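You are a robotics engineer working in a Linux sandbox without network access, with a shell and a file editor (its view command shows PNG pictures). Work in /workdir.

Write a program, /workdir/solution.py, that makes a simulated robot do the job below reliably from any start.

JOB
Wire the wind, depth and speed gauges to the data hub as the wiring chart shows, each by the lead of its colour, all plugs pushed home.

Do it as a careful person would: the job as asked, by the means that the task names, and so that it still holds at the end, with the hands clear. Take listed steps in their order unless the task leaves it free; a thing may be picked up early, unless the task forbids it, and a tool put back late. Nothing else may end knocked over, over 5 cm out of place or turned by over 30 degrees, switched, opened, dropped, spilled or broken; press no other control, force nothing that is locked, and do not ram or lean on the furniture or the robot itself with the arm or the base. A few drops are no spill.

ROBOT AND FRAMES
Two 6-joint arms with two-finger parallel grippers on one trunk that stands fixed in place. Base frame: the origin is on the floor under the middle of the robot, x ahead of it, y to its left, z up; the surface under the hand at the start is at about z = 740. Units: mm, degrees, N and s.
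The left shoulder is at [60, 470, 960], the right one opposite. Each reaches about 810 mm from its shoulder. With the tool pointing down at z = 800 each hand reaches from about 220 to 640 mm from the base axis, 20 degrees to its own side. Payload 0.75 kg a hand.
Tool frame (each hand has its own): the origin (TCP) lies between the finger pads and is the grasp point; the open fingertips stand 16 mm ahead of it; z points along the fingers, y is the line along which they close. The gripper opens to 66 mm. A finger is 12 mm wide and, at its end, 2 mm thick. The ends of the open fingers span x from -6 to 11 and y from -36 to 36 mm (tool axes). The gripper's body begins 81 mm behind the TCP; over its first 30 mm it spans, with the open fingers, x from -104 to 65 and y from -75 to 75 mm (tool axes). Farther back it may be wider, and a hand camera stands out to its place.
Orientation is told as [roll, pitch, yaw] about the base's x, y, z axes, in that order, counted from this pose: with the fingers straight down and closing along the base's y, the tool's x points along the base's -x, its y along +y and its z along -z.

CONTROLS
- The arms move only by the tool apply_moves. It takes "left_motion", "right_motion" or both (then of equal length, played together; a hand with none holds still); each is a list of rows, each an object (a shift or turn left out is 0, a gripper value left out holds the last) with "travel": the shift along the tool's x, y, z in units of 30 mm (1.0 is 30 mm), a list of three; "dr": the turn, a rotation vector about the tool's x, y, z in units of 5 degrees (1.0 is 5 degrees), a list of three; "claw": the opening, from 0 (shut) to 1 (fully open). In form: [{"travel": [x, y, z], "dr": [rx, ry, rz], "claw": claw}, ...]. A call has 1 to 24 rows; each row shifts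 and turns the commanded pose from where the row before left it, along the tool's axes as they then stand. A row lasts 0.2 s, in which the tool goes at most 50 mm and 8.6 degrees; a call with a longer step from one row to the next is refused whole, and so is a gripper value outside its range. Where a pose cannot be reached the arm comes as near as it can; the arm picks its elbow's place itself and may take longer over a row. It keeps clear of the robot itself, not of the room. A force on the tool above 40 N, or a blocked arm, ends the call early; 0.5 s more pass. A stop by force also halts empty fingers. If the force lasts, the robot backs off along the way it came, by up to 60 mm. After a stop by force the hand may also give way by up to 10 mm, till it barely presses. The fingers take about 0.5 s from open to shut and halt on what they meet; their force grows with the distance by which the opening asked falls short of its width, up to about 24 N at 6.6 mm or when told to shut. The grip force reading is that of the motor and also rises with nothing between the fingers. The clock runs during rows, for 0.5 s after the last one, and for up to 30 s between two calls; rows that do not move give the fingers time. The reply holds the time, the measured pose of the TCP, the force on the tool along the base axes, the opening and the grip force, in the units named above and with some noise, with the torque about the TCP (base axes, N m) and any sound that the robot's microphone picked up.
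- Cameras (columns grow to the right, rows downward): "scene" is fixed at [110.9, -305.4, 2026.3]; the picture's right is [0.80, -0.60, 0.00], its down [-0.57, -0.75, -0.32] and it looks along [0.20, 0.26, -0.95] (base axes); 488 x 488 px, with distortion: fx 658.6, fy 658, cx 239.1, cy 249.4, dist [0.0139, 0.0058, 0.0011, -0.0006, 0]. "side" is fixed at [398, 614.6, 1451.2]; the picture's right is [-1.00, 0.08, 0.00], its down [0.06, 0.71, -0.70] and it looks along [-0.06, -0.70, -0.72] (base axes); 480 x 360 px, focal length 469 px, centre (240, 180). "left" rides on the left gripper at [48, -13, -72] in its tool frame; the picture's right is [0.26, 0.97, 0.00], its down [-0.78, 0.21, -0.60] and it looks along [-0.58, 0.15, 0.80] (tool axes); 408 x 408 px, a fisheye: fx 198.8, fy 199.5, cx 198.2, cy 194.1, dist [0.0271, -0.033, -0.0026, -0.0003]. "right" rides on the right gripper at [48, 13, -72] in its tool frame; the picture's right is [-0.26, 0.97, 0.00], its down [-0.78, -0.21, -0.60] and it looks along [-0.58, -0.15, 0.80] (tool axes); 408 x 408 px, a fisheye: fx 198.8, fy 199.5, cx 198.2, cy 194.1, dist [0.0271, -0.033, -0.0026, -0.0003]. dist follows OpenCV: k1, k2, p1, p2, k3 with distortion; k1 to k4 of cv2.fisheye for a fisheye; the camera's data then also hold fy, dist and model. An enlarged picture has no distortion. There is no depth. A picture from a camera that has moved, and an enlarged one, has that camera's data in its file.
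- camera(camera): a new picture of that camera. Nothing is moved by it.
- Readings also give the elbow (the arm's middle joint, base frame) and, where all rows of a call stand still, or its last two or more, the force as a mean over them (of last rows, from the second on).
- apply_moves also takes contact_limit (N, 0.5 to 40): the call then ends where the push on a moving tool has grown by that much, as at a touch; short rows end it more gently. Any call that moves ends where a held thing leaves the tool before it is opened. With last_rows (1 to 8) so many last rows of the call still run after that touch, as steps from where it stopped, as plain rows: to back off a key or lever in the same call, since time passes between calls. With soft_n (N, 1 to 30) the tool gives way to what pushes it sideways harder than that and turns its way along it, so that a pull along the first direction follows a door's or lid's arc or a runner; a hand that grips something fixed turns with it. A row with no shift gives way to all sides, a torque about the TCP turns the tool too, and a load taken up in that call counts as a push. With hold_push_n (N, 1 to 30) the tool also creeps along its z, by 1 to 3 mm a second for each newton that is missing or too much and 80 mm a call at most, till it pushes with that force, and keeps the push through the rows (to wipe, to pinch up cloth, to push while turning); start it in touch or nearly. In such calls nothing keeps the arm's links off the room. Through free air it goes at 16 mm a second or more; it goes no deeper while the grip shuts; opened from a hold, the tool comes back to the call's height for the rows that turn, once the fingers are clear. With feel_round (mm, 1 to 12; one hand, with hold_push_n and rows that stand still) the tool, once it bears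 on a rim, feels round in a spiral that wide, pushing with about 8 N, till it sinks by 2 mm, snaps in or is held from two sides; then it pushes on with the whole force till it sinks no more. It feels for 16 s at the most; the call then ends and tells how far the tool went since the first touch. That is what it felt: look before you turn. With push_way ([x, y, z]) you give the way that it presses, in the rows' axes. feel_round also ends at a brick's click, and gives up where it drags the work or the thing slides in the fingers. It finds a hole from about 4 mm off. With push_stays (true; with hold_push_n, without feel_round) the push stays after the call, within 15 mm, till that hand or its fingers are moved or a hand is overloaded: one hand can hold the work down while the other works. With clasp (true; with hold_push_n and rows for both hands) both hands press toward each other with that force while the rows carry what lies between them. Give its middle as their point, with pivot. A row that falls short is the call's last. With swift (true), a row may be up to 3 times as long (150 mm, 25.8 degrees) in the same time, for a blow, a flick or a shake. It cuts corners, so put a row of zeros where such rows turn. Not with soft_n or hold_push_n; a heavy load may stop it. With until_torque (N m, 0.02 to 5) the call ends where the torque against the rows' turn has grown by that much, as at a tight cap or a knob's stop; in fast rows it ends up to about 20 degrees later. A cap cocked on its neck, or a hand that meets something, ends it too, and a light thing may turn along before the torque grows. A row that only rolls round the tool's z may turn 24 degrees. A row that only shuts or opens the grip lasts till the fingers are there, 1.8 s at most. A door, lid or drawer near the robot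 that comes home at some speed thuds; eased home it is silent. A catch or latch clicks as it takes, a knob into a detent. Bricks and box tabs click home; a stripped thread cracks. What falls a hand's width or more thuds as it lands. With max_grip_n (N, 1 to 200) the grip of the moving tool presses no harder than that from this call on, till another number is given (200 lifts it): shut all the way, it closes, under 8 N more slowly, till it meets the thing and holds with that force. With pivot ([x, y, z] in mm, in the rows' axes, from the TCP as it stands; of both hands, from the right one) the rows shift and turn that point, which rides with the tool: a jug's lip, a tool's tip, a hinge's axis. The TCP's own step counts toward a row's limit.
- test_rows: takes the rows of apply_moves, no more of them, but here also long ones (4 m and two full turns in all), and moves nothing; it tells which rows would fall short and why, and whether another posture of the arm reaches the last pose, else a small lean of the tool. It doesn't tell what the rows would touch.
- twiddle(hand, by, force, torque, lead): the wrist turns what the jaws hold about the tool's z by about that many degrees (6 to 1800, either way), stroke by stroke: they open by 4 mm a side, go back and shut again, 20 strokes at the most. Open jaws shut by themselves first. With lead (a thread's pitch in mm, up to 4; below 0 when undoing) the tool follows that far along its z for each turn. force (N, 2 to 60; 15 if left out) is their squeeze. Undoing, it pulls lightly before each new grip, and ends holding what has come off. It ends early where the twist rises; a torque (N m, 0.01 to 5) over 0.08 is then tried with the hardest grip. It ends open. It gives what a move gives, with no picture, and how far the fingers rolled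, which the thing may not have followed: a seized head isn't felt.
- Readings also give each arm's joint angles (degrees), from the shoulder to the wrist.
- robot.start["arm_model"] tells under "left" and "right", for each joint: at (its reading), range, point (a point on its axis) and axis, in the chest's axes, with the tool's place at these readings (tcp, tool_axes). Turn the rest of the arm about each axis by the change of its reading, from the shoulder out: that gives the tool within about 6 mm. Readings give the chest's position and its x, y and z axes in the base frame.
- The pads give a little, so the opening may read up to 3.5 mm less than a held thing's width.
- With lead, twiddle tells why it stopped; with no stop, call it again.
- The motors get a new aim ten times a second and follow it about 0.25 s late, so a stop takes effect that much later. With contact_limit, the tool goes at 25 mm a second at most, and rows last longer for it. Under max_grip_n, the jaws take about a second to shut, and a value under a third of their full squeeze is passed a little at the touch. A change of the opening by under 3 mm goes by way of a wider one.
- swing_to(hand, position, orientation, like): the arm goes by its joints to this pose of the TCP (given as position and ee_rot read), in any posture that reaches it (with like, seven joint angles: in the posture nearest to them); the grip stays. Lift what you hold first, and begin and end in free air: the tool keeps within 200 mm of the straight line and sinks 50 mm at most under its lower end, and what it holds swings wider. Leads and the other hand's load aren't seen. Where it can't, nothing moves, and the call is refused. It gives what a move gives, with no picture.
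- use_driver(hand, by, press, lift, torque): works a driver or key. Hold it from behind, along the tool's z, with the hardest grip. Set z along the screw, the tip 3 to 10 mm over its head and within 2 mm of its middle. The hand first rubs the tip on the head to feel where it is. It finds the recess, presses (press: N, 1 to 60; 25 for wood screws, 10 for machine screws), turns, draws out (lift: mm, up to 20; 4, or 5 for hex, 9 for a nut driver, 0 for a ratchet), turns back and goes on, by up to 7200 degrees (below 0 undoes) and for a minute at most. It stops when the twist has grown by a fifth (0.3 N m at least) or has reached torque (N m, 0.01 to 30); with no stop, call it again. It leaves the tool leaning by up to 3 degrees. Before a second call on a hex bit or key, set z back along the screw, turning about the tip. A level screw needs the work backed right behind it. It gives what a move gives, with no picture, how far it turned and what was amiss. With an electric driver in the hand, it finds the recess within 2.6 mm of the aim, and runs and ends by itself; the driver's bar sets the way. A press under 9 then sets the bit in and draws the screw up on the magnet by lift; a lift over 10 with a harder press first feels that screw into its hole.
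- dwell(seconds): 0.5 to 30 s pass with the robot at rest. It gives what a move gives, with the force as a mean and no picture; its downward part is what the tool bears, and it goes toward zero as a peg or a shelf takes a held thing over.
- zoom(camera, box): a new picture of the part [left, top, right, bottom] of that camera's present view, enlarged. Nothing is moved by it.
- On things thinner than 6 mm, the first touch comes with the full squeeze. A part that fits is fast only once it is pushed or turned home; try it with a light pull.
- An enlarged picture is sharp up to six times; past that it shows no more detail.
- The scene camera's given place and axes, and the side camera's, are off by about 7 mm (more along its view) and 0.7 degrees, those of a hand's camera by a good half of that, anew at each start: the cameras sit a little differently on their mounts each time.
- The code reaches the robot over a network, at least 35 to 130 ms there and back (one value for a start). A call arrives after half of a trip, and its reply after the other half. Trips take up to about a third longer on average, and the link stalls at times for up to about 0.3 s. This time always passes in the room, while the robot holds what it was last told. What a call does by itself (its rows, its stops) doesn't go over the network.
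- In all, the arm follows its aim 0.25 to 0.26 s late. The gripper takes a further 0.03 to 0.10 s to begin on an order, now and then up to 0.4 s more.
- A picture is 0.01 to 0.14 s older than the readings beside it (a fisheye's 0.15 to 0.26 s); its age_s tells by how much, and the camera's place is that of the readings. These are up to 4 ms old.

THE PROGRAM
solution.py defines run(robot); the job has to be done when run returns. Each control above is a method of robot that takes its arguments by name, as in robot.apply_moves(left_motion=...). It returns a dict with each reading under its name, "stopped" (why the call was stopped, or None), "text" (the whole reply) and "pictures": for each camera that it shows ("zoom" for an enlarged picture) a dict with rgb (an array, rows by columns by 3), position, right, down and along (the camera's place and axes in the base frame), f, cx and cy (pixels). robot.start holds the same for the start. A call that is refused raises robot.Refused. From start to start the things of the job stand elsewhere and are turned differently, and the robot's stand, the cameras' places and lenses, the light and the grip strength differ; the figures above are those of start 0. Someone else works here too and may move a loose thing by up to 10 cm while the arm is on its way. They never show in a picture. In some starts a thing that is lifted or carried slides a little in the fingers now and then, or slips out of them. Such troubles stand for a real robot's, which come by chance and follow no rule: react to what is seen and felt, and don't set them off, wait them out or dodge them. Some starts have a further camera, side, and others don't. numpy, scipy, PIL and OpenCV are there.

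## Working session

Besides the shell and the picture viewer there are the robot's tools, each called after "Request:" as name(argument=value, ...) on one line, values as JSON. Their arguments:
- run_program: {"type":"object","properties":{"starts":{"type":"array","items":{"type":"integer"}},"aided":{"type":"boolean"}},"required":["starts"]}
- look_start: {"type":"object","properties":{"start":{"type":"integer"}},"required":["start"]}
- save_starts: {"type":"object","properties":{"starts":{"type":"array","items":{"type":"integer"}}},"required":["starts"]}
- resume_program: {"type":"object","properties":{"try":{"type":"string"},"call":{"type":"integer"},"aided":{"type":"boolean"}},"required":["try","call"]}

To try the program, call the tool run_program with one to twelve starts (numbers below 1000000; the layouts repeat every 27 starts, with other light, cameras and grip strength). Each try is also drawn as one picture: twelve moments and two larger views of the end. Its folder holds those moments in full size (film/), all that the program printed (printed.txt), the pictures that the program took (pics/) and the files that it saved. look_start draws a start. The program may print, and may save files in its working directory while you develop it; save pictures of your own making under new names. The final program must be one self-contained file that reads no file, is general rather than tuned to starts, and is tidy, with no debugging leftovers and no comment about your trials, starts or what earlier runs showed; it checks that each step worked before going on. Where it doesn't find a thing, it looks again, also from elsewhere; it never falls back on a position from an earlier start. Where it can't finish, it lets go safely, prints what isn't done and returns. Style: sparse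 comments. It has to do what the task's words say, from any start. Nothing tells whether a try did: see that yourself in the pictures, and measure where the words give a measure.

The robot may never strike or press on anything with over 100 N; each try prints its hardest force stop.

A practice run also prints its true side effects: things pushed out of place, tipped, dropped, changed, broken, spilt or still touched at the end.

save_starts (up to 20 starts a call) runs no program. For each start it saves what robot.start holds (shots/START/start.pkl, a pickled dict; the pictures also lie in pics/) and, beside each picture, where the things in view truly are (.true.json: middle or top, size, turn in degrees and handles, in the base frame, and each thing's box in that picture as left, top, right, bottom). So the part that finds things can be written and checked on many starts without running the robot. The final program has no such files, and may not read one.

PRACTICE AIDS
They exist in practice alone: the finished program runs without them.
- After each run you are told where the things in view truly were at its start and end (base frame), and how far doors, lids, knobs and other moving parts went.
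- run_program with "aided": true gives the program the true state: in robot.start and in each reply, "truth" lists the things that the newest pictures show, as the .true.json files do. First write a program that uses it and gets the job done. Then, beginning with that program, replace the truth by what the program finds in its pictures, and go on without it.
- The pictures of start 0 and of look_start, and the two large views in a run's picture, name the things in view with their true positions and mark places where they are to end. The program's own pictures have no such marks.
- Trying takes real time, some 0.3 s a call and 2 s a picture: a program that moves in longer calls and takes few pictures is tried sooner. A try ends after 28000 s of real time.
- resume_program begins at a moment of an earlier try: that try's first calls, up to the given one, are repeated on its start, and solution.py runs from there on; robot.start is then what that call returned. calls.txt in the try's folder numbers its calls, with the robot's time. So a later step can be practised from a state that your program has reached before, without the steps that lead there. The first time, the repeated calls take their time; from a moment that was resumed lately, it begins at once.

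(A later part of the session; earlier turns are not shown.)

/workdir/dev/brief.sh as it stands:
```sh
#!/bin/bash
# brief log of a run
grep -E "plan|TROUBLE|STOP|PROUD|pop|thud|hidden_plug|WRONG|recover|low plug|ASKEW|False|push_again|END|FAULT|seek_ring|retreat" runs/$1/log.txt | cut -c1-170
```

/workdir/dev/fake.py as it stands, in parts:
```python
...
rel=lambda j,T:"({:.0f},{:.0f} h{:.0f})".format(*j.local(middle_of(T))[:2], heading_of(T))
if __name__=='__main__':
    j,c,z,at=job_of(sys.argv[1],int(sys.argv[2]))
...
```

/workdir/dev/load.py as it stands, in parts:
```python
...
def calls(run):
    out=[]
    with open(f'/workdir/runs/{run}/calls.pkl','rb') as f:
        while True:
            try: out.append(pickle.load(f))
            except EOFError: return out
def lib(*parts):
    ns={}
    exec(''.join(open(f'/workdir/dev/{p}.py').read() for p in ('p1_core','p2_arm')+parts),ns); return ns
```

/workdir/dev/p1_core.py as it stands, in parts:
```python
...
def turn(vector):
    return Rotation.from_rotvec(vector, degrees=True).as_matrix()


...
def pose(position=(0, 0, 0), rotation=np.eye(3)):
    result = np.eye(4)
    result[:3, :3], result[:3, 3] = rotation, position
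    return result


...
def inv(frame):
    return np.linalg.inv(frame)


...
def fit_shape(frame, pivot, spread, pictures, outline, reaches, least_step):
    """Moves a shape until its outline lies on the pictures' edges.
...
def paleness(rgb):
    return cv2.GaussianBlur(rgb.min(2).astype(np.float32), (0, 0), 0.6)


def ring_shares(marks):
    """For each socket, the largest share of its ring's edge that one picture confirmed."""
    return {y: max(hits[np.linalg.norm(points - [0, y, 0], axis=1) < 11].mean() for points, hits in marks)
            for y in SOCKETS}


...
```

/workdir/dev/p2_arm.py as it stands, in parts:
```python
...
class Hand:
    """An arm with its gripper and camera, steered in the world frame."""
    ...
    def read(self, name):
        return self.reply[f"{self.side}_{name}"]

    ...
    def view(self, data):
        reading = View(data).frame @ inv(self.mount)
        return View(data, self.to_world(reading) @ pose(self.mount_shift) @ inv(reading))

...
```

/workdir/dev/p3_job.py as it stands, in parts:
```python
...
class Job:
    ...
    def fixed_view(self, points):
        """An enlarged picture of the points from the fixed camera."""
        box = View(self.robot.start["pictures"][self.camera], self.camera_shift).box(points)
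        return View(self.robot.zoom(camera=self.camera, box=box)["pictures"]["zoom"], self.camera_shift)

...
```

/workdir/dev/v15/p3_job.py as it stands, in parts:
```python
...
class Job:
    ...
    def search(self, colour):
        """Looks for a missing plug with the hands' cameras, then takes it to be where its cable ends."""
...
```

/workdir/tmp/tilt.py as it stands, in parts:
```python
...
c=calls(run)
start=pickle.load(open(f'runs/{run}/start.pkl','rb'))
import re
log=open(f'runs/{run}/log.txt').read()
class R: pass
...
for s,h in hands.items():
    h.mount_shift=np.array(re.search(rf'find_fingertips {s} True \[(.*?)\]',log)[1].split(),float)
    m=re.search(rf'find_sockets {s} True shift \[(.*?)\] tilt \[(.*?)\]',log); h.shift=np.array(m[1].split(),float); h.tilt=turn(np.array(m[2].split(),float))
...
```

```bash
cd /workdir; head -60 runs/032_start8/log.txt | cut -c1-200
```

```text
[  5    8]    displays 1.0 [525.7  19.5 800.4] r[ 0.  -0.  -0.3]
[  5    8] find_panel [525.7  19.5 782. ] r[ 0.  -0.  -0.3]
[ 12   17] find_fingertips left True [-4.6 -0.2  5. ]
[ 14   20] find_sockets left True shift [-5.7 13.2 -1.8] tilt [-0.8  0.1 -1.8]
[ 14   20] prepare 
[ 22   33] find_fingertips right True [-5.5 -2.5  1.9]
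[ 24   36] find_sockets right True shift [ 3.3  8.6 -4.3] tilt [-0.   0.8 -2.7]
[ 24   36] prepare 
[ 35   46]    displays 1.0 [520.9  16.3 780.7] r[-0.2  0.6 -0.7]
[ 35   46] look_down left eye [ 214.6   87.8 1084.9] was [ 214.9   87.5 1087. ]
[ 36   52] read_chart {137.5: 'blue', -137.5: 'yellow', -237.5: 'red', 55.0: 'yellow', 0.0: 'blue', -55.0: 'red'} OK
[ 38   52] take_stock b:(-176,-176 h30)(-133,-261 h30) r:(-115,96 h-0)(-124,0 h-0) y:(-64,51 h-0)(-65,148 h-0) gaps {} z2050 0
[ 38   52] plan blue (-176,-176 h30) -> 137.5: right pitch 15 ASIDE RELAY to (-230,-85 h60)
[ 42   64] locate [ 5.  -0.1 -2. ] -3
[ 47   71] pick width 14.7
[ 52   80] put_down 
[ 55   85] take_stock b:(-231,-89 h60)(-133,-261 h15) r:(-115,96 h-0)(-124,0 h-0) y:(-64,51 h-0)(-65,148 h-0) gaps {} z2050 0
[ 55   85] plan blue (-133,-261 h15) -> 0.0: right pitch 0 ASIDE RELAY to (-190,-265 h-45)
[ 59   96] locate [ 9.4 -4.7 -2. ] 2
[ 64  102] pick width 14.7
[ 69  112] put_down 
[ 72  116] take_stock b:(-234,-85 h30)(-194,-256 h-15) r:(-115,96 h-0)(-124,0 h-0) y:(-65,148 h-0)(-65,51 h-0) gaps {} z2050 0
[ 72  116] plan red (-124,0 h-0) -> -237.5: right pitch 25 roll 0
[ 77  129] locate [ 3.2 -3.7 -1.9] -6
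[ 82  136] pick width 14.7
[ 82  136] FAULT shift 13 1.3521557825944228
[ 86  142] sight ring 0.12 tip [-26.9   4.9   2.7] apex [-20.    0.4  -7.4] pitch 23.8 shift [ 9.4 24.7 -5. ] tilt [-1.1  0.5 -3. ]
[ 89  144] sight ring 0.14 tip [-34.1   4.    0.4] apex [-20.    0.2  -7.4] pitch 23.7 shift [10.4 25.2 -6.7] tilt [-0.9 -0.1 -2.9]
[ 92  146] sight ring 0.03 tip [-35.   -1.2  -1.1] apex [-20.    0.5  -7.5] pitch 23.7 shift [ 9.4 34.7 -5. ] tilt [-1.1  0.5 -3. ]
[ 95  148] sight ring 0.12 tip [-36.5  -1.9  -2.3] apex [-20.5   0.1  -7.5] pitch 23.7 shift [ 9.3 14.7 -5. ] tilt [-1.1  0.5 -3. ]
[ 98  149] sight ring 0.20 tip [-34.3   2.7   1.1] apex [-19.9   0.4  -7.5] pitch 23.7 shift [ 9.4 24.7  3. ] tilt [-1.1  0.5 -3. ]
[101  152] sight ring 0.06 tip [-34.   -1.    0.6] apex [-20.2   0.2  -7.1] pitch 23.8 shift [ 9.4 34.7  3. ] tilt [-1.1  0.5 -3. ]
[104  154] sight ring 0.11 tip [-36.4  -2.   -2.3] apex [-20.    0.4  -7.4] pitch 23.8 shift [ 9.3 14.7  3. ] tilt [-1.1  0.5 -3. ]
[107  156] sight ring 0.17 tip [-35.8   3.3   0.3] apex [-20.    0.4  -7.3] pitch 23.8 shift [  8.6  25.5 -13.8] tilt [ 0.8  0.5 -3.3]
[110  158] sight ring 0.06 tip [-34.7  -0.5   1.5] apex [-19.8   0.2  -7.4] pitch 23.8 shift [  9.4  34.7 -13. ] tilt [-1.1  0.5 -3. ]
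[113  160] sight ring 0.17 tip [-36.5  -1.6  -2.5] apex [-20.4   0.2  -7.4] pitch 23.7 shift [  9.3  14.7 -13. ] tilt [-1.1  0.5 -3. ]
[113  160] seek_ring TROUBLE the socket isn't clearly to be seen
[113  160] plug_in TROUBLE the socket isn't clearly to be seen
[117  168] recover 
[120  172] take_stock b:(-235,-85 h30)(-194,-256 h-15) r:(-116,71 h67)(-96,-245 h-30) y:(-65,148 h-0)(-64,51 h7) gaps {} z2050 0
[120  172] plan red (-116,71 h67) -> -55.0: right pitch 25 roll 0
[125  186]    ASKEW lying 0.85 -> 1.0 moved [ 1.7 -0.3 -1.9] turned [ 4.8 -1.2 -0.4]
[125  186] locate [ 7.3 17.3 -2. ] -1
[130  192] pick width 14.7
[133  198] sight ring 0.09 tip [-32.8   3.9  10.5] apex [-18.    0.1  -7.4] pitch 25.8 shift [11.4 24.5 -4.3] tilt [-1.4  0.5 -2.4]
[136  199] sight ring 0.11 tip [-33.2   1.5  -3.2] apex [-18.1   0.3  -7.3] pitch 25.7 shift [12.9 25.7 -7.6] tilt [-0.8  0.5 -2.4]
[139  201] sight ring 0.08 tip [-35.2  -0.2  -4.2] apex [-18.1   0.1  -7.3] pitch 25.6 shift [11.5 34.5 -4.3] tilt [-1.4  0.5 -2.4]
[142  203] sight ring 0.20 tip [-38.9  -2.2   0.1] apex [-18.1   0.2  -7.2] pitch 25.7 shift [ 8.3 13.4 -5.6] tilt [-0.2  0.6 -1.5]
[145  205] sight ring 0.17 tip [-34.7  -0.6  -0.2] apex [-17.8   0.4  -7.4] pitch 25.6 shift [11.4 21.5  1.9] tilt [-3.1 -0.3 -2.3]
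[148  207] sight ring 0.09 tip [-35.9  -0.2  -1.8] apex [-18.4   0.3  -7.3] pitch 25.6 shift [11.5 34.5  3.7] tilt [-1.4  0.5 -2.4]
[151  209] sight ring 0.17 tip [-34.1  -1.7   1.1] apex [-18.1   0.3  -7.5] pitch 25.7 shift [11.4 14.5  3.7] tilt [-1.4  0.5 -2.4]
[154  211] sight ring 0.12 tip [-35.3   0.   -1.8] apex [-18.    0.2  -7.5] pitch 25.6 shift [ 11.4  24.5 -12.3] tilt [-1.4  0.5 -2.4]
[157  213] sight ring 0.12 tip [-34.5   0.8  -0.6] apex [-18.2   0.3  -7.4] pitch 25.7 shift [ 11.5  34.5 -12.3] tilt [-1.4  0.5 -2.4]
[160  215] sight ring 0.14 tip [-35.8  -0.8   2.4] apex [-18.    0.3  -7.5] pitch 25.7 shift [ 11.4  14.5 -12.3] tilt [-1.4  0.5 -2.4]
[160  215] seek_ring TROUBLE the socket isn't clearly to be seen
[160  215] plug_in TROUBLE the socket isn't clearly to be seen
[164  222] recover 
[167  228] take_stock b:(-194,-256 h-15) r:(-95,-243 h-30)(-106,-59 h-0) y:(-65,148 h-0)(-64,51 h7) gaps {} z2050 1
[177  237]    displays 1.0 [517.5  13.2 777.3] r[ 0.   0.9 -1.2]
[177  237] look_down left eye [ 149.7  144.1 1166.8] was [ 150.2  143.3 1168.1]
```

```bash
cd /workdir && bash dev/brief.sh 032_start0 | cut -c1-220; tail -22 runs/032_start0/log.txt | cut -c1-260
```

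```text
[ 38   49] plan blue (-114,-210 h30) -> 137.5: right pitch 0 ASIDE RELAY to (-230,-175 h75)
[ 55   82] plan red (-140,-86 h-30) -> -237.5: right pitch 25 roll 0
[ 65  101] FAULT shift 13 -2.2281148211257458
[ 77  111] seek_ring 
[ 91  132] plan red (-46,8 h30) -> -55.0: left pitch 25 roll -10
[123  185] plan yellow (-101,57 h82) -> -137.5: left pitch 15 RELAY to (-150,-40 h-0)
[141  219] plan yellow (-110,34 h22) -> -137.5: right pitch 25 roll 0
[146  231]    ASKEW lying 0.8 -> 1.0 moved [-1.6 -0.3  1.3] turned [ 1.3  2.  -1.2]
[151  237] FAULT drop
[157  246]    low plug share 0.0
[157  246] sight TROUBLE the yellow plug isn't in the fingers as it should be
[157  246] plug_in TROUBLE the yellow plug isn't in the fingers as it should be
[157  246] FAULT recover
[159  249] retreat [ 445.2 -107.9  851.9]
[162  254] plan yellow (-170,58 h67) -> 55.0: left pitch 25 roll 0
[191  301] plan yellow (-50,-104 h-60) -> -137.5: left pitch 25 RELAY to (-80,-130 h-60)
[196  313]    ASKEW lying 0.23 -> 1.0 moved [-6.3  0.4  1.2] turned [ 2.1 15.7  4.5]
[198  315]    ASKEW lying 0.57 -> 1.0 moved [ 0.2  0.9 -0.7] turned [4.2 1.6 2.3]
[202  320] pick TROUBLE the fingers closed to 17.6 mm
[205  324] recover 
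[209  331] plan yellow (-50,-104 h-60) -> -137.5: left pitch 25 RELAY to (-80,-130 h-60)
[214  343]    ASKEW lying 0.39 -> 1.0 moved [-4.   0.8 -1.6] turned [ 4.3 15.   4.4]
[216  345]    ASKEW lying 0.6 -> 1.0 moved [-0.1  0.8 -0.4] turned [3.2 1.4 2.4]
[220  350] pick TROUBLE the fingers closed to 17.6 mm
[223  354] recover 
[227  360] plan yellow (-49,-102 h-60) -> -137.5: right pitch 15 CABLE51 cost 42 open 11 RELAY to (-170,-124 h10)
[230  370] locate_cable TROUBLE the yellow cable isn't where it was
[230  370] pick TROUBLE the yellow cable isn't where it was
[233  373] recover 
[236  378] plan yellow (-49,-102 h-60) -> -137.5: left pitch 15 CABLE51 cost 42 open 11 RELAY to (-171,-98 h-2)
[246  403]    SOUND heard: pop
[246  403]    STOP stopped in row 10 (left hand): the force on the tool passed its limit at 40 N (the readings are from after the stop); the commanded pose is now the mea
[246  403] put_down TROUBLE the left hand was stopped: stopped in row 10 (left hand): the force on the tool passed its limit at 40 N (the readings are from after the stop
[250  409] recover 
[253  415] plan yellow (-46,-80 h-53) -> -137.5: left pitch 15 ASIDE CABLE61 cost 45 open 10 RELAY to (-257,-4 h-20)
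[270  449] plan yellow (-136,-95 h-143) -> -137.5: right pitch 0 flip ASIDE cost 6 open 23 RELAY to (-190,-10 h90)
[275  462]    ASKEW lying 0.64 -> 0.81 moved [ 0.3 -0.6  0.7] turned [ 4.2 -1.9 -0.8]
[291  490] plan red (-81,16 h52) -> -55.0: left pitch 25 roll -10
[310  523] enter False [0. 0.] [ 1.  -1.1 -1.8]
[318  534] FAULT half pushed
[326  548] take_stock b:(-63,-291 h22)(-214,-151 h75) y:(-146,-49 h180) gaps {-237.5: 0.2, 55.0: 0.4, -55.0: 5.3} z2032 0 PROUD
[341  573] push_again 
[344  578] plan yellow (-144,-49 h180) -> -137.5: right pitch 0 RELAY to (-110,-130 h-90)
[344  578] pick TROUBLE the way is out of the right arm's reach
[347  585] recover 
[350  586] plan yellow (-144,-49 h180) -> -137.5: right pitch 0 RELAY to (-110,-130 h-90)
[355  602]    ASKEW lying 0.73 -> 0.91 moved [ 0.4 -1.  -2.5] turned [-6.   0.8 -0.4]
[360  609] put_down TROUBLE the way is out of the right arm's reach
[364  615] recover 
[367  618] recover 
[370  621] recover 
[373  624] recover 
[375  626] recover TROUBLE the way is out of the right arm's reach
[377  628] retreat [ 351.4  -23.  1035.7]
[379  630] recover TROUBLE the way is out of the right arm's reach
[381  632] retreat [ 332.4  -52.6 1101.5]
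[383  634] recover TROUBLE the way is out of the right arm's reach
[385  636] retreat [ 313.1  -82.  1166.1]
[385  636] END
[341  573] push_again 
[344  578] take_stock b:(-63,-291 h22)(-213,-151 h67) y:(-144,-49 h180) gaps {-237.5: 0.2, 55.0: 0.4, -55.0: 1.2} z2032 0
[344  578] plan yellow (-144,-49 h180) -> -137.5: right pitch 0 RELAY to (-110,-130 h-90)
[344  578] pick TROUBLE the way is out of the right arm's reach
[347  585] recover 
[350  586] take_stock b:(-63,-291 h22)(-213,-151 h67) y:(-144,-49 h180) gaps {-237.5: 0.2, 55.0: 0.4, -55.0: 1.2} z2032 0
[350  586] plan yellow (-144,-49 h180) -> -137.5: right pitch 0 RELAY to (-110,-130 h-90)
[355  602]    ASKEW lying 0.73 -> 0.91 moved [ 0.4 -1.  -2.5] turned [-6.   0.8 -0.4]
[355  602] locate [-16.    1.4   0.5] 1
[360  609] pick width 15.9
[360  609] put_down TROUBLE the way is out of the right arm's reach
[364  615] recover 
[367  618] recover 
[370  621] recover 
[373  624] recover 
[375  626] recover TROUBLE the way is out of the right arm's reach
[377  628] retreat [ 351.4  -23.  1035.7]
[379  630] recover TROUBLE the way is out of the right arm's reach
[381  632] retreat [ 332.4  -52.6 1101.5]
[383  634] recover TROUBLE the way is out of the right arm's reach
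[385  636] retreat [ 313.1  -82.  1166.1]
[385  636] END
```

```bash
cd /workdir && for s in 207 126; do echo == $s; bash dev/brief.sh 032_start$s | cut -c1-150 | tail -42; done; grep -h "fingers closed to" runs/*/log.txt | grep pick | awk '{print $(NF-1)}' | sort -n | uniq -c; grep -h "pick width" runs/*/log.txt | awk '{print $NF}' | sort -n | uniq -c | tr '\n' ';'; python3 -c "
import pickle;s=pickle.load(open('runs/032_start0/start.pkl','rb'));print(s['arm_model']['right']['range'],s['arm_model']['right']['at'])"
```

```text
== 207
[ 58   68] plan blue (-109,-144 h1) -> 137.5: right pitch 15 ASIDE RELAY to (-230,5 h61)
[ 96  121] plan blue (-116,-239 h-6) -> 0.0: right pitch 15 ASIDE RELAY to (-190,-265 h-29)
[133  168] plan red (-95,-96 h24) -> -237.5: right pitch 25 roll 0
[142  187] FAULT shift 13 5.409752076855018
[154  196] seek_ring 
[189  236] plan red (-134,-10 h54) -> -55.0: left pitch 25 roll -10
[208  262] seek_ring 
[243  305] plan yellow (-135,98 h-29) -> -137.5: left pitch 15 RELAY to (-180,-55 h-44)
[281  355] plan yellow (-175,-50 h-59) -> -137.5: right pitch 16 roll 0
[299  384] FAULT half pushed
[327  414] take_stock b:(-229,4 h54)(-194,-259 h-29) y:(-110,78 h39) gaps {-137.5: 6.2, -237.5: 0.9, -55.0: 0.4} z1173 0 PROUD
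[341  436] push_again 
[364  459] plan yellow (-110,78 h39) -> 55.0: left pitch 25 roll 0
[413  525] plan blue (-194,-259 h-29) -> 0.0: right pitch 15 RELAY to (-90,-25 h16)
[423  541]    STOP stopped in row 7 (right hand): the held thing left the tool; the commanded pose is now the measured one
[423  541] put_down TROUBLE the right hand was stopped: stopped in row 7 (right hand): the held thing left the tool; the commanded pose is now the mea
[426  544] recover 
[449  566] plan blue (-204,-251 h-21) -> 0.0: right pitch 15 RELAY to (-210,-115 h1)
[486  612] plan blue (-234,1 h31) -> 137.5: left pitch 25 roll 0
[496  627] FAULT drop
[502  637]    low plug share 0.05
[502  637] sight TROUBLE the blue plug isn't in the fingers as it should be
[502  637] plug_in TROUBLE the blue plug isn't in the fingers as it should be
[502  637] FAULT recover
[504  640] retreat [428.  194.8 850.2]
[527  662] plan blue (-204,-114 h-66) -> 0.0: left pitch 25 roll 0
[538  683]    STOP stopped in row 21 (left hand): the held thing left the tool; the commanded pose is now the measured one
[538  683] plug_in TROUBLE the left hand was stopped: stopped in row 21 (left hand): the held thing left the tool; the commanded pose is now the measu
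[541  687] recover 
[564  710] plan blue (-94,-36 h-21) -> 0.0: left pitch 25 roll 0
[612  771] FAULT hide blue
[634  788] FAULT hide blue
[634  788] FAULT hide blue
[634  788] hidden_plug blue []
[634  788] END
== 126
[302  392] plug_in TROUBLE the yellow plug isn't in the fingers as it should be
[302  392] FAULT recover
[304  396] retreat [ 428.  -109.4  846.3]
[327  419] plan yellow (-107,86 h38) -> 55.0: left pitch 25 roll 0
[336  435] FAULT shift -13 3.0881125702784296
[366  458] seek_ring TROUBLE the socket isn't clearly to be seen
[366  458] plug_in TROUBLE the socket isn't clearly to be seen
[370  466] recover 
[393  489] plan yellow (-92,81 h16) -> 55.0: left pitch 25 roll 0
[432  527] seek_ring TROUBLE the socket isn't clearly to be seen
[432  527] plug_in TROUBLE the socket isn't clearly to be seen
[436  535] recover 
[459  558] plan yellow (-94,79 h16) -> 55.0: left pitch 25 roll 0
[498  596] seek_ring TROUBLE the socket isn't clearly to be seen
[498  596] plug_in TROUBLE the socket isn't clearly to be seen
[502  604] recover 
[525  627] plan yellow (-95,80 h16) -> 55.0: left pitch 25 roll 0
[564  665] seek_ring TROUBLE the socket isn't clearly to be seen
[564  665] plug_in TROUBLE the socket isn't clearly to be seen
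[568  673] recover 
[591  696] plan yellow (-91,80 h16) -> 55.0: left pitch 25 roll 0
[609  718] seek_ring 
[644  760] plan yellow (-59,-131 h-29) -> -137.5: right pitch 25 roll 0
[690  819] plan blue (-196,-259 h-29) -> 0.0: right pitch 25 RELAY to (-80,-10 h16)
[729  869] plan blue (-226,29 h61) -> 137.5: left pitch 25 roll 0
[750  895] seek_ring 
[755  902] FAULT half pushed
[783  932] FAULT hide blue
[783  932] take_stock  gaps {137.5: 4.7, -137.5: -0.0, -237.5: 0.4, 55.0: -0.6, -55.0: 0.0} z1176 1 PROUD
[805  950] FAULT hide blue
[805  950] take_stock  gaps {137.5: 0.4, -137.5: -0.3, -237.5: 0.4, 55.0: -0.4, -55.0: 0.0} z1210 1 PROUD
[805  950] FAULT hide blue
[805  950] take_stock  gaps {137.5: 4.7, -137.5: -0.0, -237.5: 0.4, 55.0: -0.6, -55.0: 0.0} z1176 1 PROUD
[811  960] push_again TROUBLE the fingers closed to 0.0 mm
[814  963] recover 
[837  985] plan blue (-71,-7 h1) -> 0.0: left pitch 25 roll 0
[859 1009] seek_ring 
[896 1054] FAULT hide blue
[918 1072] FAULT hide blue
[918 1072] FAULT hide blue
[918 1072] hidden_plug blue []
[918 1072] END
     19 0.0
      3 17.6
      2 1.4;      2 1.6;      6 1.7;      2 1.8;      2 1.9;      3 2.0;      2 2.1;      9 2.2;      5 2.3;      4 2.4;      3 2.5;      2 2.7;      1 2.9;      2 3.0;      1 3.2;     16 14.6;    113 14.7;    204 14.8;    108 14.9;     85 15.0;     59 15.1;     20 15.2;     11 15.3;     11 15.4;      2 15.5;      1 15.7;      3 15.8;      2 15.9;      2 16.6;      1 16.7;      2 17.0;      1 17.2;[[-175.0, 175.0], [-104.0, 70.0], [0.0, 0.0], [2.0, 178.0], [-175.0, 175.0], [-105.0, 126.0], [-175.0, 175.0]] [51.93, 16.26, 0.0, 79.2, 0.11, 85.46, 51.61]
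```

```bash
cd /workdir && for s in 9 20 162 248; do echo == $s; bash dev/brief.sh 032_start$s | grep -v "plan \|FAULT hide\|take_stock" | cut -c1-150; done; grep -h find_fingertips runs/032*/log.txt
```

```text
== 9
[144  232] FAULT drop
[150  240]    low plug share 0.1
[150  240] sight TROUBLE the yellow plug isn't in the fingers as it should be
[150  240] plug_in TROUBLE the yellow plug isn't in the fingers as it should be
[150  240] FAULT recover
[152  243] retreat [433.8 184.5 850.3]
[195  313] FAULT shift 13 4.055334489950209
[207  322] seek_ring 
[212  329] FAULT half pushed
[234  361] push_again 
[324  470] hidden_plug blue ['(-194,-127 h-90)']
[367  540] END
== 20
[117  196] FAULT half pushed
[141  235] push_again 
[171  292] FAULT drop
[177  300]    low plug share 0.09
[177  300] sight TROUBLE the yellow plug isn't in the fingers as it should be
[177  300] plug_in TROUBLE the yellow plug isn't in the fingers as it should be
[177  300] FAULT recover
[179  303] retreat [ 434.6 -116.2  848.7]
[218  369] FAULT shift 13 -2.595331265338866
[230  377] seek_ring 
[344  526] hidden_plug blue ['(-96,-10 h-12)']
[386  595] END
== 162
[105  141] FAULT shift 13 0.9059061881658499
[117  152] seek_ring 
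[253  340] FAULT half pushed
[295  394] push_again 
[414  555] FAULT drop
[421  565]    low plug share 0.02
[421  565] sight TROUBLE the blue plug isn't in the fingers as it should be
[421  565] plug_in TROUBLE the blue plug isn't in the fingers as it should be
[421  565] FAULT recover
[423  568] retreat [437.4 207.8 849.8]
[518  675] hidden_plug blue ['(-89,115 h0)']
[600  782] END
== 248
[151  208] enter False [0. 0.] [ 0.4  4.2 -1.3]
[284  394] FAULT shift 13 4.695652045541275
[296  405] seek_ring 
[347  477] FAULT drop
[353  486]    low plug share 0.01
[353  486] sight TROUBLE the yellow plug isn't in the fingers as it should be
[353  486] plug_in TROUBLE the yellow plug isn't in the fingers as it should be
[353  486] FAULT recover
[355  490] retreat [442.3 137.1 845.8]
[489  670] FAULT half pushed
[553  740] push_again 
[598  782] hidden_plug blue ['(-96,-5 h-11)']
[681  893] END
[ 12   16] find_fingertips left True [-7.   2.3  2.2]
[ 22   32] find_fingertips right True [ 2.9  0.6 -2.4]
[ 12   17] find_fingertips left True [-5.7  0.5  0.4]
[ 22   32] find_fingertips right True [-3.3 -4.  -3.7]
[ 12   17] find_fingertips left True [-5.1 -1.7 -4.1]
[ 22   33] find_fingertips right True [-5.2  0.4  0.6]
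[ 12   16] find_fingertips left True [-2.2  0.3 -0.8]
[ 22   32] find_fingertips right True [-10.8  -9.1  11.4]
[ 12   16] find_fingertips left True [-3.8  0.5  1.7]
[ 22   32] find_fingertips right True [-1.2  3.8  3.9]
[ 12   17] find_fingertips left True [-6.  -3.5 -1.9]
[ 22   33] find_fingertips right True [-2.1  0.1  2.4]
[ 12   17] find_fingertips left True [-4.6 -0.2  5. ]
[ 22   33] find_fingertips right True [-5.5 -2.5  1.9]
[ 12   15] find_fingertips left True [-7.6  2.   5.4]
[ 22   31] find_fingertips right True [-5.4  1.8  3.8]
```

```bash
cd /workdir && grep -E "find_sockets|sight ring|FAULT shift|seek_ring|plan " runs/032_start207/log.txt | cut -c1-160 | head -32; echo; grep -E "find_sockets|sight ring|FAULT shift|seek_ring|plan " runs/032_start126/log.txt | cut -c1-160 | awk 'NR<=24 || NR>=68'
```

```text
[ 14   20] find_sockets left True shift [-14.5 -25.7   0.7] tilt [-0.9 -1.2 -1.5]
[ 24   36] find_sockets right True shift [ -0.8 -22.2  -7. ] tilt [ 0.3  3.  -1.5]
[ 58   68] plan blue (-109,-144 h1) -> 137.5: right pitch 15 ASIDE RELAY to (-230,5 h61)
[ 96  121] plan blue (-116,-239 h-6) -> 0.0: right pitch 15 ASIDE RELAY to (-190,-265 h-29)
[133  168] plan red (-95,-96 h24) -> -237.5: right pitch 25 roll 0
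[142  187] FAULT shift 13 5.409752076855018
[145  191] sight ring 0.12 tip [-36.    0.9  -0.8] apex [-19.4   0.8  -4.3] pitch 24.8 shift [-0.8 -9.2 -1.6] tilt [ 0.3  3.  -1.5]
[148  192] sight ring 0.12 tip [-35.1  -1.2  -1. ] apex [-19.8   0.8  -4.2] pitch 24.7 shift [-0.8 -9.2 -1.6] tilt [ 0.3  3.  -1.5]
[151  194] sight ring 0.00 tip [-34.2   1.5   0.6] apex [-19.7   0.7  -4.2] pitch 24.7 shift [-1.   0.8 -1.6] tilt [ 0.3  3.  -1.5]
[154  196] sight ring 0.64 tip [-35.8  -2.6  -1.5] apex [-19.6   0.7  -4.5] pitch 24.8 shift [ -0.1 -20.3  -3.6] tilt [ 0.9  2.3 -1.7]
[154  196] seek_ring 
[157  198] sight ring 0.66 tip [-10.9   2.8  -0.6] apex [-19.7   1.   -4.2] pitch 24.9 shift [ -0.7 -19.1  -3.5] tilt [ 1.1  2.4 -1.4]
[189  236] plan red (-134,-10 h54) -> -55.0: left pitch 25 roll -10
[202  259] sight ring 0.12 tip [-33.5   0.9   0.6] apex [-21.1  -0.6  -4.9] pitch 23.8 shift [-14.5 -25.7   0.7] tilt [-0.9 -1.2 -1.5]
[205  261] sight ring 0.09 tip [-35.6  -0.1  -1.1] apex [-21.4  -0.6  -4.9] pitch 23.7 shift [-14.5 -25.7   0.7] tilt [-0.9 -1.2 -1.5]
[208  262] sight ring 0.98 tip [-30.2  -4.4   2.3] apex [-21.3  -0.7  -4.8] pitch 23.7 shift [ -9.5 -21.1   2.5] tilt [-0.7 -2.  -0.8]
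[208  262] seek_ring 
[211  265] sight ring 0.58 tip [-10.6   0.3  -0.2] apex [-21.3  -0.6  -5.1] pitch 23.8 shift [-10.  -21.    1.8] tilt [-0.2 -2.7  0. ]
[243  305] plan yellow (-135,98 h-29) -> -137.5: left pitch 15 RELAY to (-180,-55 h-44)
[281  355] plan yellow (-175,-50 h-59) -> -137.5: right pitch 16 roll 0
[294  377] sight ring 1.00 tip [-37.1   6.8   0.4] apex [-19.3   0.6  -1.2] pitch 13.5 shift [ -2.7 -13.   -2.6] tilt [ 1.1  2.9 -2.5]
[297  380] sight ring 0.75 tip [-13.4  -0.6  -0.5] apex [-19.6   0.5  -1.4] pitch 13.4 shift [ -4.  -13.2  -1.6] tilt [ 1.4  3.1 -2.2]
[335  427] sight ring 0.25 tip [ 4.4 -0.1 -0.2] apex [-18.6   0.6  -5.2] pitch 24.0 shift [ -2.6 -18.2  -3.9] tilt [ 1.2  3.2 -0.7]
[364  459] plan yellow (-110,78 h39) -> 55.0: left pitch 25 roll 0
[376  480] sight ring 0.95 tip [-34.5  -0.8   1.7] apex [-20.7  -0.2  -7.4] pitch 24.1 shift [-11.4 -22.1   0.7] tilt [-0.3 -2.7 -0.7]
[379  482] sight ring 0.66 tip [-11.5   1.5  -1.7] apex [-21.1  -0.3  -6.8] pitch 24.2 shift [-11.7 -21.4   1.6] tilt [-0.2 -2.7 -0.3]
[413  525] plan blue (-194,-259 h-29) -> 0.0: right pitch 15 RELAY to (-90,-25 h16)
[449  566] plan blue (-204,-251 h-21) -> 0.0: right pitch 15 RELAY to (-210,-115 h1)
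[486  612] plan blue (-234,1 h31) -> 137.5: left pitch 25 roll 0
[527  662] plan blue (-204,-114 h-66) -> 0.0: left pitch 25 roll 0
[564  710] plan blue (-94,-36 h-21) -> 0.0: left pitch 25 roll 0
[577  729] sight ring 0.81 tip [-32.5   0.2  -0.2] apex [-20.3  -0.5  -6. ] pitch 25.9 shift [-10.9 -22.    1.8] tilt [-0.3 -2.5 -0.2]

[ 14   20] find_sockets left True shift [-24.7 -19.3   2.1] tilt [-1.4 -1.1 -1.6]
[ 24   36] find_sockets right True shift [-13.5 -17.1  -6.5] tilt [ 0.3  3.  -1.5]
[ 58   69] plan blue (-110,-144 h1) -> 137.5: right pitch 15 ASIDE RELAY to (-230,5 h61)
[ 96  123] plan blue (-116,-239 h-7) -> 0.0: right pitch 15 ASIDE RELAY to (-190,-265 h-29)
[133  171] plan red (-96,-96 h23) -> -237.5: right pitch 25 roll 0
[145  194] sight ring 0.95 tip [-34.5   3.7   5.5] apex [-18.7   0.5  -7.1] pitch 25.2 shift [-12.7 -15.   -3.6] tilt [ 1.1  2.1 -1.5]
[148  196] sight ring 0.78 tip [-13.3   2.5  -1. ] apex [-18.5   0.2  -6.7] pitch 25.4 shift [-13.2 -14.6  -3.3] tilt [ 1.2  2.1 -1.4]
[180  234] plan red (-135,-10 h53) -> -55.0: right pitch 25 roll 10
[193  258] sight ring 1.00 tip [-37.5   1.5  -0.6] apex [-19.2   0.4  -4.2] pitch 24.4 shift [-14.  -13.   -2.2] tilt [ 1.3  3.  -0.3]
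[196  260] sight ring 0.66 tip [-10.    2.3   1.9] apex [-18.7   0.2  -4.4] pitch 24.4 shift [-13.8 -12.5  -2.4] tilt [ 1.4  3.1 -0.1]
[249  315] plan yellow (-135,96 h-29) -> -137.5: left pitch 15 RELAY to (-200,-70 h-59)
[286  366] plan yellow (-195,-60 h-67) -> -137.5: right pitch 16 roll 0
[327  419] plan yellow (-107,86 h38) -> 55.0: left pitch 25 roll 0
[336  435] FAULT shift -13 3.0881125702784296
[339  439] sight ring 0.17 tip [-32.6  -1.7   0.3] apex [-21.4   0.5  -5.4] pitch 25.0 shift [-24.7 -32.3   5.2] tilt [-1.4 -1.1 -1.6]
[342  440] sight ring 0.16 tip [-34.6  -0.2  -1. ] apex [-21.3   0.4  -5.5] pitch 25.0 shift [-24.7 -32.3   5.2] tilt [-1.4 -1.1 -1.6]
[345  442] sight ring 0.08 tip [-35.5   1.9  -0.6] apex [-21.2   0.3  -5.5] pitch 25.0 shift [-24.8 -22.3   5.2] tilt [-1.4 -1.1 -1.6]
[348  445] sight ring 0.00 tip [-36.   -3.1   0.2] apex [-21.1   0.3  -5.5] pitch 24.8 shift [-24.6 -42.3   5.2] tilt [-1.4 -1.1 -1.6]
[351  447] sight ring 0.09 tip [-35.2   2.7   1.4] apex [-21.1   0.4  -5.8] pitch 24.9 shift [-24.7 -32.3  13.2] tilt [-1.4 -1.1 -1.6]
[354  449] sight ring 0.14 tip [-34.2   0.    0.1] apex [-20.8   0.5  -5.5] pitch 24.9 shift [-24.8 -22.3  13.2] tilt [-1.4 -1.1 -1.6]
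[357  451] sight ring 0.08 tip [-35.1  -2.7  -1.9] apex [-20.9   0.2  -5.5] pitch 24.9 shift [-24.6 -42.3  13.2] tilt [-1.4 -1.1 -1.6]
[360  454] sight ring 0.11 tip [-34.5   2.6  -1.7] apex [-21.3   0.3  -5.6] pitch 24.9 shift [-24.7 -32.3  -2.8] tilt [-1.4 -1.1 -1.6]
[363  456] sight ring 0.09 tip [-34.7  -0.2   2.9] apex [-21.1   0.5  -5.7] pitch 25.0 shift [-24.8 -22.3  -2.8] tilt [-1.4 -1.1 -1.6]
[366  458] sight ring 0.08 tip [-35.6  -2.4  -1. ] apex [-21.3   0.4  -5.5] pitch 24.9 shift [-24.6 -42.3  -2.8] tilt [-1.4 -1.1 -1.6]
[644  760] plan yellow (-59,-131 h-29) -> -137.5: right pitch 25 roll 0
[656  780] sight ring 0.95 tip [-36.8  -1.8   2.3] apex [-17.5   0.3  -5.9] pitch 24.7 shift [-14.7 -14.2  -3.8] tilt [ 1.2  3.1 -0.9]
[659  783] sight ring 0.81 tip [-10.2   0.   -2.6] apex [-17.4   0.2  -6.1] pitch 24.8 shift [-14.8 -13.5  -3.8] tilt [ 1.3  2.9 -0.7]
[690  819] plan blue (-196,-259 h-29) -> 0.0: right pitch 25 RELAY to (-80,-10 h16)
[729  869] plan blue (-226,29 h61) -> 137.5: left pitch 25 roll 0
[741  889] sight ring 0.94 tip [-36.   -5.5   6.7] apex [-22.7   0.3   0.7] pitch -1.1 shift [-23.3 -16.3   1.2] tilt [-0.7 -2.5 -0.7]
[744  892] sight ring 0.09 tip [-35.6   0.9  -2.1] apex [-23.4   0.5   1.4] pitch -2.3 shift [-23.3 -16.3   1.2] tilt [-0.7 -2.5 -0.7]
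[747  893] sight ring 0.11 tip [-35.2  -0.5  -0.6] apex [-23.6   0.3   1.3] pitch -2.2 shift [-23.3 -16.3   1.2] tilt [-0.7 -2.5 -0.7]
[750  895] sight ring 1.00 tip [-30.2  -0.3  -1.2] apex [-23.3   0.1   1.6] pitch -2.1 shift [-19.6  -8.4  -0.4] tilt [ 1.1 -3.5  0.4]
[750  895] seek_ring 
[753  898] sight ring 0.91 tip [-11.3   0.9   0.7] apex [-23.6   0.3   0.9] pitch -2.1 shift [-20.1  -8.2  -0.6] tilt [ 1.6 -3.5  0.8]
[837  985] plan blue (-71,-7 h1) -> 0.0: left pitch 25 roll 0
[850 1004] sight ring 0.06 tip [-33.8  -2.9   3.2] apex [-20.   -0.   -5.4] pitch 25.2 shift [-20.1  -8.2  -0.6] tilt [ 1.6 -3.5  0.8]
[853 1005] sight ring 0.09 tip [-35.9  -0.2  -1.4] apex [-19.9   0.2  -5.6] pitch 25.2 shift [-20.1  -8.2  -0.6] tilt [ 1.6 -3.5  0.8]
[856 1007] sight ring 0.16 tip [-34.3   1.6   0.7] apex [-20.1   0.1  -5.5] pitch 25.1 shift [-20.2   1.8  -0.6] tilt [ 1.6 -3.5  0.8]
[859 1009] sight ring 0.95 tip [-35.8  -0.    0. ] apex [-19.9   0.4  -5.3] pitch 25.1 shift [-19.4 -16.4   2.1] tilt [ 2.5 -2.   0.3]
[859 1009] seek_ring 
[862 1012] sight ring 0.56 tip [-11.4   1.    1.9] apex [-20.    0.4  -5.7] pitch 25.4 shift [-20.3 -16.    2.2] tilt [ 2.8 -1.6  0.1]
```

```bash
cd /workdir && grep -n "def find_ring" -A16 dev/v29/p3_job.py; cat > tmp/ms.py <<'E'
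import sys; sys.path.insert(0,'dev')
from load import *
import cv2, time, re
L=lib('p3_job'); globals().update(L)
arr=lambda s: np.array(s.split(),float)
def cases(run):
    c=calls(run); start=pickle.load(open(f'runs/{run}/start.pkl','rb')); log=open(f'runs/{run}/log.txt').read()
    class R: pass
    R.start=start
    hands={s:Hand(R,s) for s in ('left','right')}
    for s,h in hands.items(): h.mount_shift=arr(re.search(rf'find_fingertips {s} True \[(.*?)\]',log)[1])
    m=re.search(r'find_panel \[(.*?)\] r\[(.*?)\]',log); panel=pose(arr(m[1]),turn(arr(m[2])))
    for m in re.finditer(r'\[ *(\d+) +\d+\] sight ring ([\d.]+) tip \[(.*?)\].*shift \[(.*?)\] tilt \[(.*?)\]',log):
        n=int(m[1]); s=c[n-1][1]['camera']; h=hands[s]; h.shift=arr(m[4]); h.tilt=turn(arr(m[5])); h.reply=c[n-3][2]
        yield n,float(m[2]),arr(m[3]),h,panel,[h.view(c[n-2][2]['pictures'][s]),h.view(c[n-1][2]['pictures']['zoom'])]
if __name__=='__main__':
  for run,lo,hi in (('032_start8',80,165),('032_start126',335,370),('032_start126',740,860),('032_start207',140,210)):
    for n,share,tip,h,panel,views in cases(run):
        if not lo<n<hi or tip[0]>-20: continue
        pictures=[(v,paleness(v.rgb)) for v in views]; res=[]; t=time.time()
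        for up,aside in product((0,7,-7),(0,7,-7,14,-14,21,-21)):
            seen,marks=fit_shape(panel@pose([0,aside,up]),pose(h.pose[:3,3]),[3,3,3,1,1,1],pictures,panel_outline,(6,4,2,1,1),15)
            ch=panel@inv(seen); d=(ch@h.pose)[:3,3]-h.pose[:3,3]
            res.append((int(marks[0][1].sum()),int(marks[1][1].sum()),(h.shift+d).round().tolist(),round(max(ring_shares(marks).values()),2)))
        first=res[0]; res.sort(key=lambda r:-r[0]-r[1])
        other=next((r for r in res if np.abs(np.subtract(r[2],res[0][2])).max()>5),None)
        print(run[4:],n,h.side,share,h.shift,'first',first[:2],'best',*res[0],'other',other,round(time.time()-t,1))
E
python3 tmp/ms.py | sed 's/np.float64//g'
```

```text
start8 86 right 0.12 [ 9.4 24.7 -5. ] first (63, 7) best 103 2 [4.0, 12.0, -5.0] 0.62 other (63, 7, [11.0, 25.0, -6.0], (0.61)) 1.1
start8 89 right 0.14 [10.4 25.2 -6.7] first (68, 5) best 76 6 [8.0, 19.0, -7.0] 0.88 other (54, 24, [7.0, 11.0, -10.0], (0.41)) 1.2
start8 92 right 0.03 [ 9.4 34.7 -5. ] first (40, 2) best 63 4 [8.0, 17.0, -6.0] 0.58 other (40, 2, [10.0, 34.0, -7.0], (0.39)) 1.1
start8 95 right 0.12 [ 9.3 14.7 -5. ] first (50, 7) best 66 36 [2.0, 11.0, -6.0] 0.59 other (62, 5, [11.0, 24.0, -6.0], (0.64)) 1.2
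start8 98 right 0.2 [ 9.4 24.7  3. ] first (30, 7) best 55 25 [6.0, 11.0, -7.0] 0.42 other (71, 7, [8.0, 19.0, -5.0], (0.72)) 1.5
start8 101 right 0.06 [ 9.4 34.7  3. ] first (20, 4) best 65 0 [6.0, 12.0, -5.0] 0.38 other (38, 0, [10.0, 27.0, -5.0], (0.39)) 1.1
start8 104 right 0.11 [ 9.3 14.7  3. ] first (35, 6) best 103 7 [3.0, 13.0, -5.0] 0.91 other (59, 6, [9.0, 25.0, -5.0], (0.56)) 1.2
start8 107 right 0.17 [  8.6  25.5 -13.8] first (57, 6) best 72 4 [7.0, 17.0, -12.0] 0.8 other (63, 8, [9.0, 26.0, -8.0], (0.55)) 1.4
start8 110 right 0.06 [  9.4  34.7 -13. ] first (21, 4) best 78 4 [10.0, 16.0, -12.0] 0.72 other (48, 5, [11.0, 36.0, -8.0], (0.48)) 1.2
start8 113 right 0.17 [  9.3  14.7 -13. ] first (23, 7) best 72 28 [5.0, 12.0, -8.0] 0.55 other (63, 5, [11.0, 25.0, -7.0], (0.62)) 1.2
start8 133 right 0.09 [11.4 24.5 -4.3] first (79, 4) best 118 4 [10.0, 13.0, -4.0] 0.95 other (84, 8, [12.0, 21.0, 0.0], (0.66)) 1.1
start8 136 right 0.11 [12.9 25.7 -7.6] first (69, 4) best 98 0 [15.0, 15.0, -9.0] 0.58 other (69, 4, [14.0, 25.0, -7.0], (0.58)) 1.3
start8 139 right 0.08 [11.5 34.5 -4.3] first (46, 5) best 74 6 [13.0, 18.0, -12.0] 0.61 other (71, 6, [10.0, 12.0, -2.0], (0.7)) 1.2
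start8 142 right 0.2 [ 8.3 13.4 -5.6] first (121, 7) best 166 41 [2.0, 9.0, -4.0] 0.98 other (121, 7, [8.0, 13.0, -5.0], (0.97)) 1.2
start8 145 right 0.17 [11.4 21.5  1.9] first (78, 8) best 78 8 [12.0, 21.0, 1.0] 0.44 other (77, 4, [10.0, 14.0, 2.0], (0.56)) 1.1
start8 148 right 0.09 [11.5 34.5  3.7] first (28, 5) best 68 0 [6.0, 12.0, -5.0] 0.59 other (50, 7, [13.0, 33.0, -3.0], (0.12)) 1.2
start8 151 right 0.17 [11.4 14.5  3.7] first (45, 9) best 129 32 [2.0, 9.0, -4.0] 0.62 other (63, 5, [11.0, 21.0, 2.0], (0.41)) 1.7
start8 154 right 0.12 [ 11.4  24.5 -12.3] first (45, 6) best 69 4 [13.0, 25.0, -5.0] 0.59 other (64, 5, [9.0, 10.0, -5.0], (0.12)) 1.1
start8 157 right 0.12 [ 11.5  34.5 -12.3] first (41, 7) best 155 4 [6.0, 11.0, -5.0] 0.98 other (96, 4, [12.0, 16.0, -7.0], (0.62)) 1.1
start8 160 right 0.14 [ 11.4  14.5 -12.3] first (27, 11) best 129 9 [9.0, 12.0, -7.0] 0.89 other (81, 3, [14.0, 23.0, -5.0], (0.88)) 1.2
start126 339 left 0.17 [-24.7 -32.3   5.2] first (34, 5) best 57 10 [-25.0, -16.0, 4.0] 0.22 other (34, 5, [-22.0, -31.0, 5.0], (0.17)) 1.2
start126 342 left 0.16 [-24.7 -32.3   5.2] first (37, 4) best 57 10 [-25.0, -17.0, 4.0] 0.17 other (36, 7, [-23.0, -11.0, 13.0], (0.09)) 1.2
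start126 345 left 0.08 [-24.8 -22.3   5.2] first (42, 3) best 75 32 [-24.0, -17.0, 3.0] 0.5 other (31, 10, [-24.0, -24.0, 14.0], (0.17)) 1.1
start126 348 left 0.0 [-24.6 -42.3   5.2] first (22, 0) best 28 8 [-25.0, -39.0, 13.0] 0.23 other (31, 5, [-21.0, -51.0, 12.0], (0.14)) 1.2
start126 351 left 0.09 [-24.7 -32.3  13.2] first (33, 6) best 35 5 [-26.0, -36.0, 14.0] 0.09 other (35, 4, [-25.0, -20.0, 4.0], (0.16)) 1.1
start126 354 left 0.14 [-24.8 -22.3  13.2] first (29, 2) best 76 33 [-23.0, -16.0, 2.0] 0.62 other (38, 5, [-23.0, -9.0, 6.0], (0.09)) 1.1
start126 357 left 0.08 [-24.6 -42.3  13.2] first (28, 5) best 35 2 [-26.0, -51.0, 19.0] 0.11 other (31, 4, [-26.0, -40.0, 20.0], (0.08)) 1.6
start126 360 left 0.11 [-24.7 -32.3  -2.8] first (33, 7) best 44 7 [-22.0, -14.0, 6.0] 0.09 other (32, 9, [-24.0, -21.0, 4.0], (0.09)) 1.1
start126 363 left 0.09 [-24.8 -22.3  -2.8] first (37, 5) best 68 32 [-24.0, -16.0, 3.0] 0.5 other (39, 11, [-24.0, -23.0, -10.0], (0.23)) 1.1
start126 366 left 0.08 [-24.6 -42.3  -2.8] first (23, 4) best 36 9 [-25.0, -25.0, 4.0] 0.09 other (31, 5, [-26.0, -40.0, -9.0], (0.08)) 1.2
start126 741 left 0.94 [-23.3 -16.3   1.2] first (153, 60) best 154 60 [-23.0, -16.0, 1.0] 0.95 other (45, 5, [-22.0, -32.0, 2.0], (0.12)) 1.4
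start126 744 left 0.09 [-23.3 -16.3   1.2] first (42, 9) best 93 39 [-20.0, -9.0, 0.0] 0.61 other (39, 2, [-23.0, 2.0, 2.0], (0.36)) 1.1
start126 747 left 0.11 [-23.3 -16.3   1.2] first (42, 7) best 94 39 [-20.0, -9.0, -0.0] 0.62 other (40, 4, [-24.0, 3.0, 3.0], (0.38)) 1.2
start126 750 left 1.0 [-19.6  -8.4  -0.4] first (134, 64) best 135 64 [-20.0, -9.0, -0.0] 1.0 other (42, 7, [-19.0, -24.0, -1.0], (0.16)) 1.3
start126 850 left 0.06 [-20.1  -8.2  -0.6] first (28, 3) best 88 67 [-22.0, -15.0, 2.0] 1.0 other (39, 6, [-24.0, -6.0, -9.0], (0.25)) 1.1
start126 853 left 0.09 [-20.1  -8.2  -0.6] first (26, 6) best 87 64 [-19.0, -17.0, 2.0] 1.0 other (35, 14, [-17.0, -16.0, -5.0], (0.22)) 1.4
start126 856 left 0.16 [-20.2   1.8  -0.6] first (25, 8) best 88 61 [-21.0, -18.0, -1.0] 0.94 other (43, 10, [-22.0, -13.0, 5.0], (0.14)) 1.1
start126 859 left 0.95 [-19.4 -16.4   2.1] first (86, 62) best 86 62 [-20.0, -16.0, 3.0] 0.97 other (51, 10, [-23.0, -16.0, 9.0], (0.2)) 1.1
start207 145 right 0.12 [-0.8 -9.2 -1.6] first (43, 5) best 179 20 [1.0, -20.0, -3.0] 1.0 other (43, 5, [0.0, -4.0, -3.0], (0.19)) 1.3
start207 148 right 0.12 [-0.8 -9.2 -1.6] first (41, 7) best 164 12 [0.0, -20.0, -3.0] 1.0 other (91, 4, [1.0, -19.0, 4.0], (0.7)) 1.4
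start207 151 right 0.0 [-1.   0.8 -1.6] first (20, 0) best 141 0 [1.0, -20.0, -3.0] 1.0 other (33, 0, [-2.0, -5.0, -2.0], (0.16)) 1.1
start207 154 right 0.64 [ -0.1 -20.3  -3.6] first (202, 41) best 203 41 [0.0, -20.0, -4.0] 1.0 other (85, 2, [0.0, -20.0, 2.0], (0.97)) 1.1
start207 202 left 0.12 [-14.5 -25.7   0.7] first (37, 8) best 131 32 [-10.0, -21.0, 2.0] 1.0 other (47, 4, [-14.0, -2.0, 10.0], (0.12)) 1.1
start207 205 left 0.09 [-14.5 -25.7   0.7] first (41, 5) best 136 38 [-10.0, -21.0, 2.0] 1.0 other (49, 4, [-14.0, -2.0, 10.0], (0.12)) 1.3
start207 208 left 0.98 [ -9.5 -21.1   2.5] first (156, 63) best 156 63 [-10.0, -21.0, 2.0] 1.0 other (54, 5, [-9.0, -6.0, 9.0], (0.14)) 1.3
```

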